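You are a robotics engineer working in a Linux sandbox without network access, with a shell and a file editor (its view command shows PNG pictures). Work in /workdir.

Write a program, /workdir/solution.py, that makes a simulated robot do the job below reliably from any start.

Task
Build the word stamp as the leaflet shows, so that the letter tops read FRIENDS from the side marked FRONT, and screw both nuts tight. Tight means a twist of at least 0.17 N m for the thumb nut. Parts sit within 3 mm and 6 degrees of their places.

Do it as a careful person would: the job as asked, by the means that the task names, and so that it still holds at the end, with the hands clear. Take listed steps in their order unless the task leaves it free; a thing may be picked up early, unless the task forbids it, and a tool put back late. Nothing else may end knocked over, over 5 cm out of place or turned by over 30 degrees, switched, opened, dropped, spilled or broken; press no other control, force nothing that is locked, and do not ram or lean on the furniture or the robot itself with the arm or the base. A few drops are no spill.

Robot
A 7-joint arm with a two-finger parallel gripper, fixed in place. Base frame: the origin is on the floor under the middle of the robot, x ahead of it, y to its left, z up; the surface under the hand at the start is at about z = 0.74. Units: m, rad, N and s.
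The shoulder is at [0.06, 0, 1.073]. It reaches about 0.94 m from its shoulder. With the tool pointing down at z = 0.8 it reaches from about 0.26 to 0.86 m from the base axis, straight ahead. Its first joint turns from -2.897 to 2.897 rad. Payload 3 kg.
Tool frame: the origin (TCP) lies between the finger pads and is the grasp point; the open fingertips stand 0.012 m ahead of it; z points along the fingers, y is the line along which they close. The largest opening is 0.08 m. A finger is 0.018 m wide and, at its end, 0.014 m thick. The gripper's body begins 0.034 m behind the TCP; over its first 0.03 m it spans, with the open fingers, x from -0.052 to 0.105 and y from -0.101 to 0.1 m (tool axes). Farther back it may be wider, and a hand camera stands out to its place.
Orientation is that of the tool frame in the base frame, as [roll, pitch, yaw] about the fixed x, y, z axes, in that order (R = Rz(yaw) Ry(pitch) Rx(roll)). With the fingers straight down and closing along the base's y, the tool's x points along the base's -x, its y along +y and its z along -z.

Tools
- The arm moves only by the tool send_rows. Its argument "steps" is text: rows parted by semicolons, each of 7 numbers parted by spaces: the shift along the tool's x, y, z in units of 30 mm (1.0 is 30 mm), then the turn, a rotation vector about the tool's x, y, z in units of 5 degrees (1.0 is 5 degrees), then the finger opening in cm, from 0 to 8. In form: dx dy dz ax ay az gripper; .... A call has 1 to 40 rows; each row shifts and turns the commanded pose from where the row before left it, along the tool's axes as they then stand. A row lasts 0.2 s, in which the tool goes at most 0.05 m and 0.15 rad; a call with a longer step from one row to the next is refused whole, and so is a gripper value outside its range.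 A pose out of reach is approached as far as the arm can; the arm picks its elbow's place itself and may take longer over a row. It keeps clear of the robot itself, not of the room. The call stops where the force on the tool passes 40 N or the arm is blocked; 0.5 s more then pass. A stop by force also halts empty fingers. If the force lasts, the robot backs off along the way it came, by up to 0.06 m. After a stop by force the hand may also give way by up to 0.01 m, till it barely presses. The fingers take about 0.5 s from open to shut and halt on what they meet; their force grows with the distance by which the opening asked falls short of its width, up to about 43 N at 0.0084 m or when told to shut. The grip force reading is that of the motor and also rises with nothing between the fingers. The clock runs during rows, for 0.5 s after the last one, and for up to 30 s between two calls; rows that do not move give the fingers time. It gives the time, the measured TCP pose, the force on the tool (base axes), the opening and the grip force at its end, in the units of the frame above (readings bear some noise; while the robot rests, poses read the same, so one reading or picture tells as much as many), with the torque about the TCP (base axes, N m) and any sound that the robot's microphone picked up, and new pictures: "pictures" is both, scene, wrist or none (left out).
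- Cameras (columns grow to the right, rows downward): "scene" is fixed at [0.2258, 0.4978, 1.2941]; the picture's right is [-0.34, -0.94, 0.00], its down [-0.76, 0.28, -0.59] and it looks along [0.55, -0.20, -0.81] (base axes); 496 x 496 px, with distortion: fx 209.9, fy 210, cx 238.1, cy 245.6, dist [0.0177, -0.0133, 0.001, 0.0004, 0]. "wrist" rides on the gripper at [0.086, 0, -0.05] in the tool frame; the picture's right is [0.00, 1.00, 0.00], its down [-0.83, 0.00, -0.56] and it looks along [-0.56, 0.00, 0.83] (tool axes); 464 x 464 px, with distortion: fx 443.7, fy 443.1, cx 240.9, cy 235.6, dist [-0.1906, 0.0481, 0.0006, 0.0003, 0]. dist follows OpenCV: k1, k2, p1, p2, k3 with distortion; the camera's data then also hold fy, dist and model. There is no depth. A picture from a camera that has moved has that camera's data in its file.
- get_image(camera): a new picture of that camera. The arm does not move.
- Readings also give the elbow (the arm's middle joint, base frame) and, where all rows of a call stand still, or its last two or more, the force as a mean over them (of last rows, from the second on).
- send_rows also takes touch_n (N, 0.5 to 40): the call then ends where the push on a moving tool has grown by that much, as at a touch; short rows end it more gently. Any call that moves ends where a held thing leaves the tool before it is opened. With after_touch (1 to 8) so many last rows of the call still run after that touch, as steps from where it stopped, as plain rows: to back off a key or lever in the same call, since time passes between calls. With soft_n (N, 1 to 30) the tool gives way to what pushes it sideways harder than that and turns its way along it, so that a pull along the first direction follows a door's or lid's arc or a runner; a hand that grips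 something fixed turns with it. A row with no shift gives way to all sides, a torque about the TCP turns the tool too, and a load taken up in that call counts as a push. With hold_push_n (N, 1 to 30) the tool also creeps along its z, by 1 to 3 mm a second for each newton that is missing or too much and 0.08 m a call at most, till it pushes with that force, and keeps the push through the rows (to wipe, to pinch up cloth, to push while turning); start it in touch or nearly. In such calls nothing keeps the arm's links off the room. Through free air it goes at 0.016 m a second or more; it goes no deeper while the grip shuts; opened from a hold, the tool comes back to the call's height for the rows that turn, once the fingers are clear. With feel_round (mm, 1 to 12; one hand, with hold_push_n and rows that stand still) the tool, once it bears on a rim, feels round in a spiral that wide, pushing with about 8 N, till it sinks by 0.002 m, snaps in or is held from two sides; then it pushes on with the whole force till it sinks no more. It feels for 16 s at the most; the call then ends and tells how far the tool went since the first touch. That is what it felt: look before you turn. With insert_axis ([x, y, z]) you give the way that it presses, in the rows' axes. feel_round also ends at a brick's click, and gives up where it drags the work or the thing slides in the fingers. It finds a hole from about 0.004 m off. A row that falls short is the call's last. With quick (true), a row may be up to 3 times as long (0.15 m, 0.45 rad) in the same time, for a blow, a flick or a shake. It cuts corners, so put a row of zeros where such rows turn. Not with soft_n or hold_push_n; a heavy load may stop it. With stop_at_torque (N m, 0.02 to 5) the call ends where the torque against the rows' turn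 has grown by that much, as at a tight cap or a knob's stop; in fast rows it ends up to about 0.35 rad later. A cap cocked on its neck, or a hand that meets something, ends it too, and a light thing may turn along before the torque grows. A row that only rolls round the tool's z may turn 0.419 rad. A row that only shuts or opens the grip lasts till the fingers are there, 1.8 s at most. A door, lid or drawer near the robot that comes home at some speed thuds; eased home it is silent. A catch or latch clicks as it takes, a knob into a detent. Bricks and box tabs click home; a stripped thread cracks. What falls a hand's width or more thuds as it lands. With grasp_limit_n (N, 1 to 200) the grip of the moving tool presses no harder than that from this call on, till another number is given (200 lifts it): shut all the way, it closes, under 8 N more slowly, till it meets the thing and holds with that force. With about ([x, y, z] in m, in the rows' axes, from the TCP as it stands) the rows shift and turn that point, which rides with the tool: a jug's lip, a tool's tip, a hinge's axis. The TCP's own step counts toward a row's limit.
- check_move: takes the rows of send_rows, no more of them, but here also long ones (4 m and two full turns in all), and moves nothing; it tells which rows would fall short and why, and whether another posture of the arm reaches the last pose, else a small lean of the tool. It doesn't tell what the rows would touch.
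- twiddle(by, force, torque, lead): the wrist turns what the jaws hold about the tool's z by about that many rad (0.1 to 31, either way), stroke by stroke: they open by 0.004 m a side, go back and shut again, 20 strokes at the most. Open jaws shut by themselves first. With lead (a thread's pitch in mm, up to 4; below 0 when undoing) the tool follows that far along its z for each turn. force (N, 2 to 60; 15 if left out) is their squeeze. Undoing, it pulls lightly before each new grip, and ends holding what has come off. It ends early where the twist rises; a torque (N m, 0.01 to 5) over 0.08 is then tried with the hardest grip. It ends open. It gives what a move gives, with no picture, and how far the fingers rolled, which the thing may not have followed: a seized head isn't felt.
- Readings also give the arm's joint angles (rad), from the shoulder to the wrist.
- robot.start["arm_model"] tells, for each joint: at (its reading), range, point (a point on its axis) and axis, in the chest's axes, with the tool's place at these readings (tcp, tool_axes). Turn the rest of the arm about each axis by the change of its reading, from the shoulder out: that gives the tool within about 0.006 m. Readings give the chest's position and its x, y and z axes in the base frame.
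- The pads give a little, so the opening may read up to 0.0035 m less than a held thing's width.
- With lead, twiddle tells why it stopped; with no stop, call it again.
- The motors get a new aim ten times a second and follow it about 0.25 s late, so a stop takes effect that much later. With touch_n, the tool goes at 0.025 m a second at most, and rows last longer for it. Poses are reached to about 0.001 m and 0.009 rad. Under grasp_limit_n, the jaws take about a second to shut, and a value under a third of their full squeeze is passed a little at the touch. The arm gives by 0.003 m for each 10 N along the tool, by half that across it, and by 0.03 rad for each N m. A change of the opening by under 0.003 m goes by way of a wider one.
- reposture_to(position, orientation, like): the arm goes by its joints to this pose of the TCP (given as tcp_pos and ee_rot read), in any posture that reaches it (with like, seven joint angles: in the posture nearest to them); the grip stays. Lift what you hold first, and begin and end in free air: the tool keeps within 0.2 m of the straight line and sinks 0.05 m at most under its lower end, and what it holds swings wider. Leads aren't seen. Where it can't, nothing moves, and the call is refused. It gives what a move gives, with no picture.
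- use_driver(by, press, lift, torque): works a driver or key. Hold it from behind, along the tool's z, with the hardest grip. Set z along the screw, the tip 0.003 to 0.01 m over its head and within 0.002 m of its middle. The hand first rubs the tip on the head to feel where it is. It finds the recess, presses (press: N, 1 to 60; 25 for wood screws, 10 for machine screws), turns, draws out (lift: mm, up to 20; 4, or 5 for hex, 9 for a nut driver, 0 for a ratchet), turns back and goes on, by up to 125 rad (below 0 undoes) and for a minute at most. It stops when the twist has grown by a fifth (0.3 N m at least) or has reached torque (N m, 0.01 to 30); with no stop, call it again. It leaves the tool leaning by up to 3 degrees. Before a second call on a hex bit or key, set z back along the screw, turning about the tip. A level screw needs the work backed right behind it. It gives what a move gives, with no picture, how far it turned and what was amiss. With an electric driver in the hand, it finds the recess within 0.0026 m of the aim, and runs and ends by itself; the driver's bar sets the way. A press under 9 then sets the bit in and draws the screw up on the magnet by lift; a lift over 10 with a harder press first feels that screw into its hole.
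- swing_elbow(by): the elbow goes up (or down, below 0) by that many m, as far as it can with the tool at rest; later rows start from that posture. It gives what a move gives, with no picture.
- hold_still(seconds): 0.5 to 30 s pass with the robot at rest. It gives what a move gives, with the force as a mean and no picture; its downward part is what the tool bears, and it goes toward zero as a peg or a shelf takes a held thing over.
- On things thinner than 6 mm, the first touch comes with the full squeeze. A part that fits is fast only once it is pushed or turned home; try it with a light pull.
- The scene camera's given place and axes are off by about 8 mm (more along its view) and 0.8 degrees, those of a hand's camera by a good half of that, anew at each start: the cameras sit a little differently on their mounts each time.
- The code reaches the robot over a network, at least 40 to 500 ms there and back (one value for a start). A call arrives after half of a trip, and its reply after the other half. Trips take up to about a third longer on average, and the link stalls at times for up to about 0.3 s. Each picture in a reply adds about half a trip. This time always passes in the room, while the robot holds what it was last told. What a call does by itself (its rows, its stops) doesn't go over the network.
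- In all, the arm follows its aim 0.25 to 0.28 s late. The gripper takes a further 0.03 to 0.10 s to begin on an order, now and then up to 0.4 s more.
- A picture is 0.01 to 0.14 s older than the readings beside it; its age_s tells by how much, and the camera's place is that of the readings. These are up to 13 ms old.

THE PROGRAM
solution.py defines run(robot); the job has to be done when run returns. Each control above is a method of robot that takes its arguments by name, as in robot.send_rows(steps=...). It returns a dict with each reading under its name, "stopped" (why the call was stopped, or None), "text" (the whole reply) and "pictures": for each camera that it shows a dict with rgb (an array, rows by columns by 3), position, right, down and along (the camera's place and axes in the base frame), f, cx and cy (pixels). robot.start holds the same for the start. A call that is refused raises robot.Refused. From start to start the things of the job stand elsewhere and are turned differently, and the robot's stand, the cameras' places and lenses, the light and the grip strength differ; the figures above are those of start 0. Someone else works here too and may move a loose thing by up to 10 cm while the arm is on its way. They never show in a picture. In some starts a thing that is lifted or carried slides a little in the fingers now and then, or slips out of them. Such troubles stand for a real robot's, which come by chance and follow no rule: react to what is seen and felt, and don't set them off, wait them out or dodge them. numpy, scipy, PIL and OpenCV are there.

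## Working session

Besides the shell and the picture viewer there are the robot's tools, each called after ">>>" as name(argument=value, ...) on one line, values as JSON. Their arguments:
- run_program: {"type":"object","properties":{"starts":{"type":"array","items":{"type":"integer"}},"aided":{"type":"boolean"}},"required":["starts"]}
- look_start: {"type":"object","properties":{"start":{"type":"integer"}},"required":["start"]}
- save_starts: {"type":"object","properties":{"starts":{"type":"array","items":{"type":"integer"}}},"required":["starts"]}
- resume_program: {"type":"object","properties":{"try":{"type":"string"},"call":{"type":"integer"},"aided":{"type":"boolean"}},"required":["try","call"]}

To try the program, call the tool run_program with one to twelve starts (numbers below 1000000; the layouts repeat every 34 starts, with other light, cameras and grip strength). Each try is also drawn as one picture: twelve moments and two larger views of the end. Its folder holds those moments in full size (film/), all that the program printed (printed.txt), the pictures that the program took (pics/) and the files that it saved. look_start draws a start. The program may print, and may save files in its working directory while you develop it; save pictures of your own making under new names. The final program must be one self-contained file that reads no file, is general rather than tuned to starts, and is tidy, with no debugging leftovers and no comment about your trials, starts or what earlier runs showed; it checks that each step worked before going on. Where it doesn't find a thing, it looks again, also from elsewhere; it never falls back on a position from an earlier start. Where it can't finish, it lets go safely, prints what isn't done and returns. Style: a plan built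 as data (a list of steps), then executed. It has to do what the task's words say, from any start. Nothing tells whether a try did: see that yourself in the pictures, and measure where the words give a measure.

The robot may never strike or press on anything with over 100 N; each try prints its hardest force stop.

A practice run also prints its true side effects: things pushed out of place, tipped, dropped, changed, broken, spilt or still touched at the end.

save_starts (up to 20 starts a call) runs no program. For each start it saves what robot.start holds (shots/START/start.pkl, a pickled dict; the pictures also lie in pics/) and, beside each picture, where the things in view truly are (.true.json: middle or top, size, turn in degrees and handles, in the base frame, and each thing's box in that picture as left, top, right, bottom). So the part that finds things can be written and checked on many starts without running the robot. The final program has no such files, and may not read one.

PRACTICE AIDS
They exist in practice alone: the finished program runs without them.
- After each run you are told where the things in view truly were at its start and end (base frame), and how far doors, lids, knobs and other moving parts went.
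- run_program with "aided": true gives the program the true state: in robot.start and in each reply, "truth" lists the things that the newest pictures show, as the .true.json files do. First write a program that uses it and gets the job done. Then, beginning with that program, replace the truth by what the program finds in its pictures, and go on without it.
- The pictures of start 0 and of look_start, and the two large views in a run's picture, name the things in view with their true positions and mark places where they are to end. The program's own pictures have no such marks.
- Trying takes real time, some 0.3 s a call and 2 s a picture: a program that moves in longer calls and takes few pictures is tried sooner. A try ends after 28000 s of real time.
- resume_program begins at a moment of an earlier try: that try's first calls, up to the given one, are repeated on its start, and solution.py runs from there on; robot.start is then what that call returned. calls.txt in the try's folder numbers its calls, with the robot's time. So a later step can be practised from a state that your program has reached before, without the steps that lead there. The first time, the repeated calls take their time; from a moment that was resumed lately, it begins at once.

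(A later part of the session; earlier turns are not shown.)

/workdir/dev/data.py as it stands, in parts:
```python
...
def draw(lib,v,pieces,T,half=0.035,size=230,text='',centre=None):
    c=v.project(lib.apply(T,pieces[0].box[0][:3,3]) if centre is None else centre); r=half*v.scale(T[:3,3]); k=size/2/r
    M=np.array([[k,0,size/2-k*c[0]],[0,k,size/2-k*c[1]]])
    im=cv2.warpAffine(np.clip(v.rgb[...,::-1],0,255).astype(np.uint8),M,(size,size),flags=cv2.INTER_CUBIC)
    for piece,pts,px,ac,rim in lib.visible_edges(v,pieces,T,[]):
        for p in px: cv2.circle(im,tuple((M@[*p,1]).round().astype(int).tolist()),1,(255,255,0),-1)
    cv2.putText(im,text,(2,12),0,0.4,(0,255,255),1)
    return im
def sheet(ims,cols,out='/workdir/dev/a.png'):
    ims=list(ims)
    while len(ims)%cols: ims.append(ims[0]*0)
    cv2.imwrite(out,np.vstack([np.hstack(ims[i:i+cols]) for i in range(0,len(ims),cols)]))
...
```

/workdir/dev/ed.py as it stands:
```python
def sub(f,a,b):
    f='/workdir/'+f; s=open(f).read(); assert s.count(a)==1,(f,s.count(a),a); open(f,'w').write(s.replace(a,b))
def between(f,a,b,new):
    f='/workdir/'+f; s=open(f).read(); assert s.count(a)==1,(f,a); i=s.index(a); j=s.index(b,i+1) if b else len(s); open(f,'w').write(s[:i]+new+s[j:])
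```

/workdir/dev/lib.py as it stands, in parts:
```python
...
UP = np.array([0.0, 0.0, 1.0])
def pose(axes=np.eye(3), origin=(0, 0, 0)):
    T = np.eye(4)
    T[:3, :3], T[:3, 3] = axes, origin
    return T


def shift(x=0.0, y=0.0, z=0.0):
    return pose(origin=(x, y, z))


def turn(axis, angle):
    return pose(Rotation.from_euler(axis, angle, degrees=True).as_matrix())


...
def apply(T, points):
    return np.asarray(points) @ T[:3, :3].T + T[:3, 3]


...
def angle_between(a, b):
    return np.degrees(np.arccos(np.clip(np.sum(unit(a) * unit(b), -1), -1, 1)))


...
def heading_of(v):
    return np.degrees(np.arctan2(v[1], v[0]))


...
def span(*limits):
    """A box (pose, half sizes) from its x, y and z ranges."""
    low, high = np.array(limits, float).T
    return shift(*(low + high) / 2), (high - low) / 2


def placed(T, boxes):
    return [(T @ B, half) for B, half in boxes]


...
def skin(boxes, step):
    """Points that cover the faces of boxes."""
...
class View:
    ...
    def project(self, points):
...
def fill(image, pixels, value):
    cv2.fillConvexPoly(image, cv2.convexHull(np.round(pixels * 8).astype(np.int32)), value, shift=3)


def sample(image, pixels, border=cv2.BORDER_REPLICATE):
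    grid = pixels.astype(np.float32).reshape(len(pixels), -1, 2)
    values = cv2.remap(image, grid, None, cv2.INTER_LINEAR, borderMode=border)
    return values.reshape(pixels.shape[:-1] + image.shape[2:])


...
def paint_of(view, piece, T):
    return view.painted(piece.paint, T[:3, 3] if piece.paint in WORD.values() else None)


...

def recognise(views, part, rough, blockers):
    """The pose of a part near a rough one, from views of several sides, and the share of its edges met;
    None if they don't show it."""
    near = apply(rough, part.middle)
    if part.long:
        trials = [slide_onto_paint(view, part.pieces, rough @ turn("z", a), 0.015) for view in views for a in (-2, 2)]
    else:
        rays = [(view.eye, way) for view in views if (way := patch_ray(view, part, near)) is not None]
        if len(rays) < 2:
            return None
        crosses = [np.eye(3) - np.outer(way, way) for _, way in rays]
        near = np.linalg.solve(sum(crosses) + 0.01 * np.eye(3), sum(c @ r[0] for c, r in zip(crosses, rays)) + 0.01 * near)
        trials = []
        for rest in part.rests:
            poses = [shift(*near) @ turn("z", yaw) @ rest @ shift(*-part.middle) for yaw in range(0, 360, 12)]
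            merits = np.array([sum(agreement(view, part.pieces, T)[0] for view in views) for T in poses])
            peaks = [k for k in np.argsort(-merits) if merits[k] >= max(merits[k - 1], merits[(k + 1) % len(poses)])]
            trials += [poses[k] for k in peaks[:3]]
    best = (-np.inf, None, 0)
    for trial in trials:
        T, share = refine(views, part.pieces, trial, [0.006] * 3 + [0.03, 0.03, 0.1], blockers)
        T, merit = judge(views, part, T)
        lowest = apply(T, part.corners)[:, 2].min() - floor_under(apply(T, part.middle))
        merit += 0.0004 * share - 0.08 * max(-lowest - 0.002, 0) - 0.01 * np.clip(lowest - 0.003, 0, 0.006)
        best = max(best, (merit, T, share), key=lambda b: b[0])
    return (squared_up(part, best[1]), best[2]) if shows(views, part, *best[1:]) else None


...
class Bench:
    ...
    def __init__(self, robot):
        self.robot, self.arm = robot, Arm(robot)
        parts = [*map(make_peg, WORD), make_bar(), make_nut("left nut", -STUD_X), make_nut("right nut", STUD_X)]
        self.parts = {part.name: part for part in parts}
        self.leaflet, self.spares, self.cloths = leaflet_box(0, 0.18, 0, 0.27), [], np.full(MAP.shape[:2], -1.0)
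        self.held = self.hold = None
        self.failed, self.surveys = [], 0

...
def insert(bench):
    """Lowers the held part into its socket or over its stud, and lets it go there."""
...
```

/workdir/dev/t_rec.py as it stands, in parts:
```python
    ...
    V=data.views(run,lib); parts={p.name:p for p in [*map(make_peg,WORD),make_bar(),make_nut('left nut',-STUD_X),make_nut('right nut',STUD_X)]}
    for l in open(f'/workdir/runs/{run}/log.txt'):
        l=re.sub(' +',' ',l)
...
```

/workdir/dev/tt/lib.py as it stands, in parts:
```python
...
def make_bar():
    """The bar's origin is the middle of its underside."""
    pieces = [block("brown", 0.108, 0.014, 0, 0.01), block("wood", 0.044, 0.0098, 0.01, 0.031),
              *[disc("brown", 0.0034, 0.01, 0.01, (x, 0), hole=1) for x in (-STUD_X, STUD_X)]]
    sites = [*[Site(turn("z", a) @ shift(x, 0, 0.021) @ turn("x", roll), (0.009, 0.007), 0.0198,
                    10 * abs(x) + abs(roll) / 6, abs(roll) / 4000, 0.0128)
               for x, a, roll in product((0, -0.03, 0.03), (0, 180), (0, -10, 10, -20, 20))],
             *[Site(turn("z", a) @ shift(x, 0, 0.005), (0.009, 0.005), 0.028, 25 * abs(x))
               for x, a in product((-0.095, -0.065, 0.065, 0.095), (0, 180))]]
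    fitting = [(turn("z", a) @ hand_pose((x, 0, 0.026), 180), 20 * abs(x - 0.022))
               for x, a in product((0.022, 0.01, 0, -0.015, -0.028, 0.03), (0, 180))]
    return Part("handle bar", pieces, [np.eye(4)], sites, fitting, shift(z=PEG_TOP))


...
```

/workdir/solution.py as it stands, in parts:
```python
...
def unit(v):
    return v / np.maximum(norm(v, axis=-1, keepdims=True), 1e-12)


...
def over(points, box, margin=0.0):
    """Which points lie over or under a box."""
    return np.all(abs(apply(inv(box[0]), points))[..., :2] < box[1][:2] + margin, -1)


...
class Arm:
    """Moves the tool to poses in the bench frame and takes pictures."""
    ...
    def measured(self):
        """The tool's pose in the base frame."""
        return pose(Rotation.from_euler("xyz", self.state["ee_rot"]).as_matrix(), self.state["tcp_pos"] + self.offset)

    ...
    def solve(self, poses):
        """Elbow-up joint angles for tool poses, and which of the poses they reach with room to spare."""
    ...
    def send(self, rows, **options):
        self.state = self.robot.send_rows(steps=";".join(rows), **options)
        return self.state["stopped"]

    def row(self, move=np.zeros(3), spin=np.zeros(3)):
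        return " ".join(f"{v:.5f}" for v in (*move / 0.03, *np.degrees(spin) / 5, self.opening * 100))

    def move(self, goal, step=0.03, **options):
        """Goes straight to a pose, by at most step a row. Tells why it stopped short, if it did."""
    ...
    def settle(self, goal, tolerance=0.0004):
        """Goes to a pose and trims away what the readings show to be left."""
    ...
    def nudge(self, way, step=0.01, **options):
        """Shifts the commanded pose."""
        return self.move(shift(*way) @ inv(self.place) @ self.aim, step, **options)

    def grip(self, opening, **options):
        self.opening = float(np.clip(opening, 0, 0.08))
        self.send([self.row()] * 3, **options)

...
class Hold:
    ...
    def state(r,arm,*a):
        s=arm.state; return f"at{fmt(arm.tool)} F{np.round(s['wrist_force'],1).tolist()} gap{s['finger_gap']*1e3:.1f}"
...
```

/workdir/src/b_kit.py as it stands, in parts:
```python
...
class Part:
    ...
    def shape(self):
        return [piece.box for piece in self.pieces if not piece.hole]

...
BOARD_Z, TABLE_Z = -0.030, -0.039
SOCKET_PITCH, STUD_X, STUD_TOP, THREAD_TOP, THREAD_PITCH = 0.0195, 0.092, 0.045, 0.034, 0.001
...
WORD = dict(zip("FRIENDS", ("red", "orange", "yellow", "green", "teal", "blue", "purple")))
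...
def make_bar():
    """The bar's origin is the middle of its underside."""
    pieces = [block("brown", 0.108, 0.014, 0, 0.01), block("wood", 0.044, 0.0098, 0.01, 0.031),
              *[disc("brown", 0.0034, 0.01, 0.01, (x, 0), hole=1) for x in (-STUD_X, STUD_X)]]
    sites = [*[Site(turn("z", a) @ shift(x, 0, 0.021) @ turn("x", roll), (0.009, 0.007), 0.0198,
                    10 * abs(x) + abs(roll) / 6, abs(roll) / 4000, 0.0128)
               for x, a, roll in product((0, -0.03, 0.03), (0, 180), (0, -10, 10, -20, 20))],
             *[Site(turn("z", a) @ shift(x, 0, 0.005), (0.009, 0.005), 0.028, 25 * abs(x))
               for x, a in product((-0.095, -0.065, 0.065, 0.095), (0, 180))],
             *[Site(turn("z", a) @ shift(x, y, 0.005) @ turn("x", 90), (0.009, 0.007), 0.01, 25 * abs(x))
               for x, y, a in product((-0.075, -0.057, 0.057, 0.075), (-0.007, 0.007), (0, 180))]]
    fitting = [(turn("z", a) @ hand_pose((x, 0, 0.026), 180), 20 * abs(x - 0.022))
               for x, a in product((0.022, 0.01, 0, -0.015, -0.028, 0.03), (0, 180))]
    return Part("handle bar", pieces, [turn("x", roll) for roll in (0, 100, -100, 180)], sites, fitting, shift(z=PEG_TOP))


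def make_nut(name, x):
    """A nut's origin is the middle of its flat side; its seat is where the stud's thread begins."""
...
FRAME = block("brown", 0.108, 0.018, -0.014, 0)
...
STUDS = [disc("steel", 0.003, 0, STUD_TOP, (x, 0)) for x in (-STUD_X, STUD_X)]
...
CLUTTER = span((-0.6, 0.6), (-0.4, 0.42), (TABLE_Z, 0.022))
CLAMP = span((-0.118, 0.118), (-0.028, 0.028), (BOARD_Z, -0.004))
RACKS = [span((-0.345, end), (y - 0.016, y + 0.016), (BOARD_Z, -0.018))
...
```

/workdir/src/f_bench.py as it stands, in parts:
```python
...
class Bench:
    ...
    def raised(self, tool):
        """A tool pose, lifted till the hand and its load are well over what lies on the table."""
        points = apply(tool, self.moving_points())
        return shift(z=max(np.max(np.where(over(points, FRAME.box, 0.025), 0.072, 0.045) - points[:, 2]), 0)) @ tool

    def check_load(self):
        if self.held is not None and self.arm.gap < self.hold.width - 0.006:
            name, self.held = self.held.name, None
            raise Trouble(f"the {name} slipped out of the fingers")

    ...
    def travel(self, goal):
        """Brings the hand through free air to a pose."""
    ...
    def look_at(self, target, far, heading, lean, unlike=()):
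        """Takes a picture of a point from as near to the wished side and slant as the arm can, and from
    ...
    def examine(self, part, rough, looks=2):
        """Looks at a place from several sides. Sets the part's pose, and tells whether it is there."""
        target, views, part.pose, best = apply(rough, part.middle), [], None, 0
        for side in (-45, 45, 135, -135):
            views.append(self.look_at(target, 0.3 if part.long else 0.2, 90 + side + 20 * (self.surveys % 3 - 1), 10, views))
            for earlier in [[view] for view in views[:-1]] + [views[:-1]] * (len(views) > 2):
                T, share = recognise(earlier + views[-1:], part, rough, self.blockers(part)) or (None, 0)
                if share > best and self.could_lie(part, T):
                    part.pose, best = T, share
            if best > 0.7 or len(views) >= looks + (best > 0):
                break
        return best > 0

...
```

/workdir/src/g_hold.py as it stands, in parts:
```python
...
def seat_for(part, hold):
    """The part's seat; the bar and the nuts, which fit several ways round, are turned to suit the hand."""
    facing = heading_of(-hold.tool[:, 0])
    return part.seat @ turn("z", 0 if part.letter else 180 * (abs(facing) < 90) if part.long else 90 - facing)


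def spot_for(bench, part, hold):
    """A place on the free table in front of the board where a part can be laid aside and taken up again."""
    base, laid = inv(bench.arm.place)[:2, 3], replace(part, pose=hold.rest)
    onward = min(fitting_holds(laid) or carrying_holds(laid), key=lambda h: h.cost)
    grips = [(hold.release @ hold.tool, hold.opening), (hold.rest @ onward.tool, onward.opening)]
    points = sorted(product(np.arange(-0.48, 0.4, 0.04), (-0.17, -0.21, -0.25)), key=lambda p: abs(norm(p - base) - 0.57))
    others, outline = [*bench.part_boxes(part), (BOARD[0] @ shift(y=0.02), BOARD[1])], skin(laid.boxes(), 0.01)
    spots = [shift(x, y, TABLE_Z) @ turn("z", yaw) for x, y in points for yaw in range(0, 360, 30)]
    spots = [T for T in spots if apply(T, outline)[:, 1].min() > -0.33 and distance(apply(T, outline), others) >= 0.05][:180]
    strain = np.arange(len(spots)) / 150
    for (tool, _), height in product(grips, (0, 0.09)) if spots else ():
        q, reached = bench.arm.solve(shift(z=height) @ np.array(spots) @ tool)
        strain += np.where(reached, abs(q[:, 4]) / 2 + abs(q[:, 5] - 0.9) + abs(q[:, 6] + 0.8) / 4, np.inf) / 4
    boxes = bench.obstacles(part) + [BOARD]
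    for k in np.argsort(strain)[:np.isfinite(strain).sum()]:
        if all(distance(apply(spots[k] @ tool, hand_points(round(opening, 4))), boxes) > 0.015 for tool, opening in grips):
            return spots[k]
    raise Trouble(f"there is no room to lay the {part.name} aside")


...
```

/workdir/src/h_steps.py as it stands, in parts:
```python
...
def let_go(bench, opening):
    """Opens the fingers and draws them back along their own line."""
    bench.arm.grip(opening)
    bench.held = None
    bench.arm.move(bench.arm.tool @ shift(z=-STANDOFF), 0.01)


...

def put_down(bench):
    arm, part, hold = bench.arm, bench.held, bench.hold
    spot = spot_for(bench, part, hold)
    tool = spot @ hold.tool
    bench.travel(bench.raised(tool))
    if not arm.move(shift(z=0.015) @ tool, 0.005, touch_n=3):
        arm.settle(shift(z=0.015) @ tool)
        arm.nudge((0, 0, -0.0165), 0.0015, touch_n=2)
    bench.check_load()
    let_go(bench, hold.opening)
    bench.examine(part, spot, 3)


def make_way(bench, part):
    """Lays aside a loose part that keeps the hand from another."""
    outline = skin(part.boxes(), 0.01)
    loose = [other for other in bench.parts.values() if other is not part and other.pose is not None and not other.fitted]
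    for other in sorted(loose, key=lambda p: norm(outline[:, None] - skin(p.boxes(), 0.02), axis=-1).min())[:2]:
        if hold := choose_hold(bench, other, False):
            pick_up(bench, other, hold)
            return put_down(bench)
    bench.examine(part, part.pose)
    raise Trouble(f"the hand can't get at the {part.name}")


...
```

```bash
cd /workdir/dev; cat tt/out1.txt; for r in 143 145 149 150 152 154 155 156 157 159; do echo "== $r"; sed -e 's/  */ /g' ../runs/014_start$r/log.txt | grep -e 'DROP handle' -e 'recognise.*handle bar' | awk '/DROP/{print; n=0; next} {if(n<3) print; n++}' | cut -c1-230 | tail -n +2 | head -9; done
```

```text
== 143
== 145
 1269.7 < recognise (v152 v153) handle bar [375.0 -138.0 -39.0 h6.0 t0.0] = None T<374.6 -149.2 -25.2 y-171 t100> 
 1281.8 < recognise (v154 v155) handle bar [255.0 -147.0 -39.0 h3.0 t0.0] = None T<374.6 -149.2 -25.2 y-171 t100> 
== 149
 172.4 < recognise (v27 v29) handle bar [168.0 105.0 -30.0 h3.0 t0.0] = ([167.1 105.3 -29.3 h3.4 t1.4] 0.7103) c[167.1, 105.7, -13.3] T<166.6 104.9 -13.7 y-177 t0> 
 172.4 < recognise (v28 v29) handle bar [168.0 105.0 -30.0 h3.0 t0.0] = ([167.5 105.9 -27.3 h3.7 t1.7] 0.6728) c[167.1, 105.7, -11.3] T<166.6 104.9 -13.7 y-177 t0> 
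== 150
== 152
 936.6 DROP handle bar [20.4 22.7 84.8 h163.8 t0.1]
 976.0 < recognise (v132 v133) handle bar [54.0 132.0 -30.0 h147.0 t0.0] = ([54.9 130.7 -29.5 h148.3 t1.6] 0.8180) c[54.7, 130.3, -13.5] T<54.4 130.2 -13.3 y148 t0> 
== 154
 940.1 DROP handle bar [317.4 -59.8 45.2 h75.9 t17.4]
 987.9 < recognise (v131 v132) handle bar [300.0 -57.0 -30.0 h72.0 t0.0] = ([301.3 -55.6 -30.3 h73.3 t1.3] 0.8811) c[300.9, -55.5, -14.3] T<299.8 -54.7 -13.7 y-107 t0> 
== 155
 662.0 DROP handle bar [20.9 -34.1 72.9 h175.7 t2.5]
 696.5 < recognise (v94 v95) handle bar [18.0 -147.0 -39.0 h0.0 t0.0] = ([14.6 -147.2 -39.5 h-0.6 t0.0] 0.7653) c[14.6, -147.2, -23.5] T<16.4 -147.9 -22.5 y180 t0> 
 720.6 DROP handle bar [6.3 -23.9 77.5 h-0.3 t0.2]
 757.7 < recognise (v104 v105) handle bar [9.0 -153.0 -39.0 h0.0 t0.0] = ([9.3 -153.1 -39.3 h0.5 t0.0] 0.7791) c[9.3, -153.1, -23.3] T<10.8 -153.6 -22.5 y-179 t0> 
== 156
 861.6 DROP handle bar [139.3 -56.9 66.4 h9.0 t4.9]
 898.2 < recognise (v120 v121) handle bar [141.0 -54.0 -30.0 h9.0 t0.0] = ([141.3 -54.1 -20.0 h8.6 t5.7] 0.6953) c[139.8, -54.7, -4.1] T<140.9 -56.0 -3.3 y9 t5> 
 904.3 < recognise (v120 v122) handle bar [141.0 -54.0 -30.0 h9.0 t0.0] = ([141.4 -54.2 -19.3 h8.7 t5.7] 0.7477) c[140.0, -54.9, -3.3] T<140.9 -56.0 -3.3 y9 t5> 
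 904.3 < recognise (v121 v122) handle bar [141.0 -54.0 -30.0 h9.0 t0.0] = ([141.2 -54.5 -19.9 h8.7 t5.7] 0.8115) c[139.8, -55.2, -4.0] T<140.9 -56.0 -3.3 y9 t5> 
 961.1 DROP handle bar [102.6 -35.7 77.3 h6.3 t4.2]
 1010.9 < recognise (v135 v136) handle bar [126.0 -141.0 -39.0 h15.0 t0.0] = None T<123.6 -133.7 -25.3 y16 t98> 
 1022.1 < recognise (v137 v138) handle bar [273.0 -117.0 -39.0 h3.0 t0.0] = None T<123.6 -133.7 -25.3 y16 t98> 
 1067.1 < recognise (v147 v148) handle bar [126.0 -141.0 -39.0 h15.0 t0.0] = ([123.7 -136.7 -40.7 h15.4 t13.7] 0.4830) c[122.6, -133.1, -25.2] T<123.6 -133.7 -25.3 y16 t98> 
== 157
 920.1 DROP handle bar [-15.3 51.1 67.8 h0.0 t0.4]
 967.6 < recognise (v134 v135) handle bar [-18.0 87.0 -30.0 h0.0 t0.0] = None T<-20.6 97.1 -16.7 y-176 t100> 
 998.5 < recognise (v142 v143) handle bar [-18.0 96.0 -30.0 h3.0 t0.0] = None T<-20.6 97.1 -16.7 y-176 t100> 
 1004.9 < recognise (v142 v144) handle bar [-18.0 96.0 -30.0 h3.0 t0.0] = None T<-20.6 97.1 -16.7 y-176 t100> 
== 159
 971.9 DROP handle bar [206.6 59.0 63.5 h62.8 t0.2]
 1012.5 < recognise (v118 v119) handle bar [189.0 69.0 -30.0 h63.0 t0.0] = None T<177.0 72.6 -16.6 y-117 t100> 
 1024.6 < recognise (v120 v121) handle bar [114.0 -60.0 -30.0 h57.0 t0.0] = None T<177.0 72.6 -16.6 y-117 t100> 
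 1063.9 < recognise (v128 v129) handle bar [186.0 69.0 -30.0 h63.0 t0.0] = None T<177.0 72.6 -16.6 y-117 t100> 
```

```bash
cd /workdir/dev; cat tt/out1.txt; python3 - <<'EOF'
from ed import *
sub('src/d_find.py','''def recognise(views''','''def sweep_for_bar(views, part, rough):
    """The pose near a rough one, rolled and tilted at will, in which the bar's ends best cover its paint.
    The letter frame has the same paint, so it counts neither way."""
    ends = skin([(np.eye(4), part.shape[0][1] - 0.001)], 0.014)
    ends, beyond = ends[abs(ends[:, 0]) > 0.05], [(x, 0, 0) for x in (-0.113, 0.113)]
    points, weights = np.vstack([ends, beyond]), np.r_[np.full(len(ends), 1 / len(ends)), -0.05, -0.05]
    paints = [paint_of(view, part.pieces[0], rough).copy() for view in views]
    for view, paint in zip(views, paints):
        for box in (FRAME.box, span((-0.108, 0.108), (-0.018, 0.018), (-0.0226, 0))):
            fill(paint, view.project(skin([box], 1.0)), 0.5)
    chance, spreads = np.random.default_rng(0), np.array([0.02, 0.02, 0.02, 25, 10, 8])
    guesses = np.array([[*apply(rough, part.middle), heading_of(rough[1:, 1]), 0, heading_of(rough[:, 0])]])
    for scale in np.geomspace(1, 0.03, 14):
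        guesses = guesses[chance.integers(len(guesses), size=600)] + chance.normal(size=(600, 6)) * spreads * scale
        turns = Rotation.from_euler("xyz", guesses[:, 3:], degrees=True).as_matrix()
        cloud = points @ turns.transpose(0, 2, 1) + guesses[:, None, :3]
        scores = sum(sample(cv2.GaussianBlur(paint, (0, 0), 10 * scale + 1), view.project(cloud), cv2.BORDER_CONSTANT)
                     for view, paint in zip(views, paints)) @ weights
        scores -= 100 * np.maximum(TABLE_Z - 0.002 - cloud[..., 2].min(1), 0)
        best, guesses = scores.argmax(), guesses[np.argsort(-scores)[:30]]
    return pose(turns[best], guesses[0, :3]) @ shift(*-part.middle)


def recognise(views''')
sub('src/d_find.py','''for view in views for a in (-2, 2)]
''','''for view in views for a in (-2, 2)]
        for roll in (0, 90):
            T = sweep_for_bar(views, part, rough @ turn("x", roll))
            trials += [T, T @ shift(*part.middle) @ turn("x", 180) @ shift(*-part.middle)]
''')
sub('src/d_find.py','heading_of(rough[1:, 1]), 0, heading_of(rough[:, 0])]])','*Rotation.from_matrix(rough[:3, :3]).as_euler("xyz", degrees=True)]])')
sub('src/b_kit.py','[turn("x", roll) for roll in (0, 100, -100, 180)], sites','[np.eye(4)], sites')
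EOF
sh mk.sh; cat > t_bar.py <<'EOF'
import sys,re,time; sys.path.insert(0,'/workdir/dev')
import lib,data,numpy as np
from lib import *
ims=[]; lim=int(sys.argv[1])
for run in sys.argv[2:]:
    V=data.views(run,lib); parts={p.name:p for p in [*map(make_peg,WORD),make_bar(),make_nut('left nut',-STUD_X),make_nut('right nut',STUD_X)]}; n=0
    for l in open(f'/workdir/runs/{run}/log.txt'):
        l=re.sub(' +',' ',l)
        m=re.search(r'< recognise \((.*?)\) (handle bar) \[(\S+) (\S+) (\S+) h(\S+) t(\S+)\] = (.*)',l)
        if not m or float(l.split()[0])<300*(lim>0): continue
        n+=1
        if lim and n>lim: break
        views=[V[int(x[1:])] for x in m[1].split()]; part=parts[m[2]]; r=views[-1].rec
        bl=[FRAME.box,*[s.box for s in STUDS]]+[b for k,(T,f) in r['parts'].items() if T is not None and k!=part.name for b in placed(T,parts[k].shape)]
        rough=shift(*[float(m[k])/1e3 for k in (3,4,5)])@turn('z',float(m[6]))@turn('x',float(m[7])); t0=time.time(); T,s=recognise(views,part,rough,bl) or (None,0)
        ts=[t for v in views for t in v.rec['truth'] if t['name']=='handle bar']; t=ts[0] if ts else None
        tc=t and apply(inv(r['place']),t['centre']); d=t and norm(tc-apply(rough,part.middle))*1e3
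        print(run,m[1],f'{time.time()-t0:.1f}s off{d and round(d)} tilt{t and t["tilt"]}','NONE' if T is None else f'share {s:.2f} err {norm(apply(T,(0,0,0.016))-tc)*1e3:.1f} tilt {angle_between(T[:3,2],UP):.0f}' if t else 'FALSE','| old',m[8][:4],flush=True)
        if T is not None and len(ims)<16: ims+=[data.draw(lib,v,part.pieces,T,0.13,400,f'{run} {s:.2f}') for v in views[:2]]
if ims: data.sheet(ims,4)
EOF
OMP_NUM_THREADS=1 python3 t_bar.py 6 014_start145 014_start156 014_start157 014_start159
```

```text
014_start145 v152 v153 3.6s off14 tilt100 share 0.83 err 1.4 tilt 100 | old None
014_start145 v154 v155 3.7s off120 tilt100 NONE | old None
014_start145 v162 v163 3.4s off14 tilt100 share 0.88 err 1.2 tilt 99 | old None
014_start145 v162 v164 3.5s off14 tilt100 share 0.88 err 1.6 tilt 99 | old ([37
014_start145 v163 v164 3.3s off14 tilt100 share 0.88 err 1.2 tilt 100 | old None
014_start145 v162 v163 v164 6.1s off14 tilt100 share 0.88 err 1.3 tilt 99 | old None
014_start156 v120 v121 3.3s off22 tilt5 share 0.70 err 1.8 tilt 6 | old ([14
014_start156 v120 v122 3.3s off22 tilt5 share 0.75 err 1.4 tilt 6 | old ([14
014_start156 v121 v122 3.2s off22 tilt5 share 0.81 err 1.5 tilt 6 | old ([14
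014_start156 v120 v121 v122 5.3s off22 tilt5 share 0.74 err 1.4 tilt 6 | old ([14
014_start156 v135 v136 3.3s off12 tilt98 share 0.91 err 2.8 tilt 98 | old None
014_start156 v137 v138 3.4s off151 tilt98 NONE | old None
014_start157 v134 v135 3.5s off13 tilt100 share 0.83 err 1.7 tilt 100 | old None
014_start157 v142 v143 3.4s off9 tilt100 share 0.84 err 7.5 tilt 81 | old None
014_start157 v142 v144 3.4s off9 tilt100 share 0.88 err 1.2 tilt 100 | old None
014_start157 v143 v144 3.5s off9 tilt100 share 0.77 err 3.0 tilt 92 | old None
014_start157 v142 v143 v144 5.6s off9 tilt100 share 0.89 err 1.2 tilt 100 | old None
014_start157 v145 v146 3.5s off133 tilt100 NONE | old None
014_start159 v118 v119 3.8s off15 tilt100 share 0.55 err 21.4 tilt 77 | old None
014_start159 v120 v121 3.3s off147 tilt100 NONE | old None
014_start159 v128 v129 3.4s off13 tilt100 share 0.64 err 20.1 tilt 80 | old None
014_start159 v128 v130 3.6s off13 tilt100 share 0.80 err 1.7 tilt 100 | old None
014_start159 v129 v130 3.3s off13 tilt100 share 0.62 err 17.8 tilt 91 | old None
014_start159 v128 v129 v130 6.1s off13 tilt100 share 0.82 err 1.7 tilt 100 | old None
```

```bash
cd /workdir/dev; cat tt/out1.txt; python3 - <<'EOF'
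from ed import *
sub('src/f_bench.py','''        for side in (-45, 45, 135, -135):
            views.append(self.look_at(target, 0.3 if part.long else 0.2, 90 + side + 20 * (self.surveys % 3 - 1), 10, views))
''','''        far, facing = (0.3, heading_of(rough[:, 0]) % 180) if part.long else (0.2, 90)
        for side in (-45, 45, 135, -135):
            views.append(self.look_at(target, far, facing + side + 20 * (self.surveys % 3 - 1), 10, views))
''')
between('src/h_steps.py','def put_down(bench)','def make_way','''def put_down(bench):
    """Lays the held part aside; a bar that is let go aslant is swept over."""
    arm, part, hold = bench.arm, bench.held, bench.hold
    spot = spot_for(bench, part, hold)
    tool, slant = spot @ hold.release @ hold.tool, (spot @ hold.release)[:3, 2] * [1, 1, 0]
    bench.travel(bench.raised(tool))
    if not arm.move(shift(z=0.015) @ tool, 0.005, touch_n=3):
        arm.settle(shift(z=0.015) @ tool)
        arm.nudge((0, 0, -0.0165), 0.0015, touch_n=2)
    bench.check_load()
    if part.long and 0.1 < norm(slant) < 0.9:
        arm.grip(hold.width + 0.004)
        arm.nudge(-0.03 * unit(slant), 0.004, touch_n=5)
    let_go(bench, hold.opening)
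    bench.examine(part, spot @ hold.rest, 3)


''')
sub('src/g_hold.py','''    spots = [T for T in spots if apply(T, outline)[:, 1].min() > -0.33 and distance''','''    spots = [T for T in spots if over(apply(T, outline), LAYBY).all() and distance''')
sub('src/b_kit.py','CLAMP = span(','LAYBY = span((-0.54, 0.5), (-0.32, -0.1), (TABLE_Z, TABLE_Z))\nCLAMP = span(')
EOF
cat > exp3.py <<'EOF'

# ================= drop scenario
class Enough(Exception): pass
_run2=run
def run(robot):
    global PLAN, insert, carry_out
    rng=np.random.default_rng(int(robot.start['pictures']['wrist']['rgb'].sum()))
    mode=rng.choice(MODES); builtins.print('mode',mode)
    target={'nut':'left nut','bar':'handle bar','peg':'peg N'}[mode]
    keep={'nut':'FES','bar':'FES','peg':'FIED'}[mode]
    PLAN=[s for s in PLAN[:2]]+[(f'set {l}',fit,f'peg {l}') for l in keep]+[('bar',fit,'handle bar')]*(mode=='nut')+[('drop '+target,fit,target)]*30+PLAN[-1:]
    real=insert
    def insert(b):
        arm,part=b.arm,b.held
        if part.name!=target: return real(b)
        for _ in range(20):
            near=rng.random()<0.55
            xy=(rng.uniform(-0.12,0.16),rng.uniform(-0.04,0.04)) if near else (rng.uniform(-0.1,0.33),rng.uniform(-0.2,0.1))
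            T=shift(*xy,0)@turn('z',rng.normal(0,25))@turn('x',rng.normal(0,5) if near else rng.choice([-1,1])*rng.uniform(25,45) if part.long else rng.normal(0,15))@pose(seat_for(part,b.hold)[:3,:3])@b.hold.tool
            T=b.raised(T)
            if arm.solve([T])[1][0]: break
        b.travel(T); print('DROP',part.name,np.round(xy,3),near); v=rng.normal(0,0.008,3)*[1,1,0]; arm.opening=0.06
        arm.send([arm.row(v,[0,0,rng.normal(0,0.05)])]*3); arm.aim=arm.measured(); arm.grip(0); b.check_load()
    look=Arm.look
    def look3(arm):
        if arm.state['time_s']>CAP: raise Enough()
        return look(arm)
    Arm.look=look3
    def carry_out(bench,title,action,*a,tries=8,_c=carry_out):
        ok=_c(bench,title,action,*a,tries=30 if title.startswith('drop') else tries)
        if title.startswith('drop'): bench.parts[target].fitted=False; bench.parts[target].pose=None if not ok else bench.parts[target].pose
        return ok
    try: _run2(robot)
    except Enough: pass
MODES=['nut','nut','bar','bar','peg']; CAP=1600
EOF
sh mk.sh dev; cat exp3.py >> ../solution.py; OMP_NUM_THREADS=1 timeout 400 python3 dry.py 3:1; cat tt/out1.txt
```

```text
  touch at [0.092 0.    0.045] gap 0.03 holding None
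  touch at [0.092 0.    0.045] gap 0.03 holding None
3 1 FFRIEEENNNDSShlrr sim 1372s cpu 88s
```

```bash
cd /workdir/dev; cat tt/out1.txt; pgrep -af t_travel
```

```text
(no output)
```

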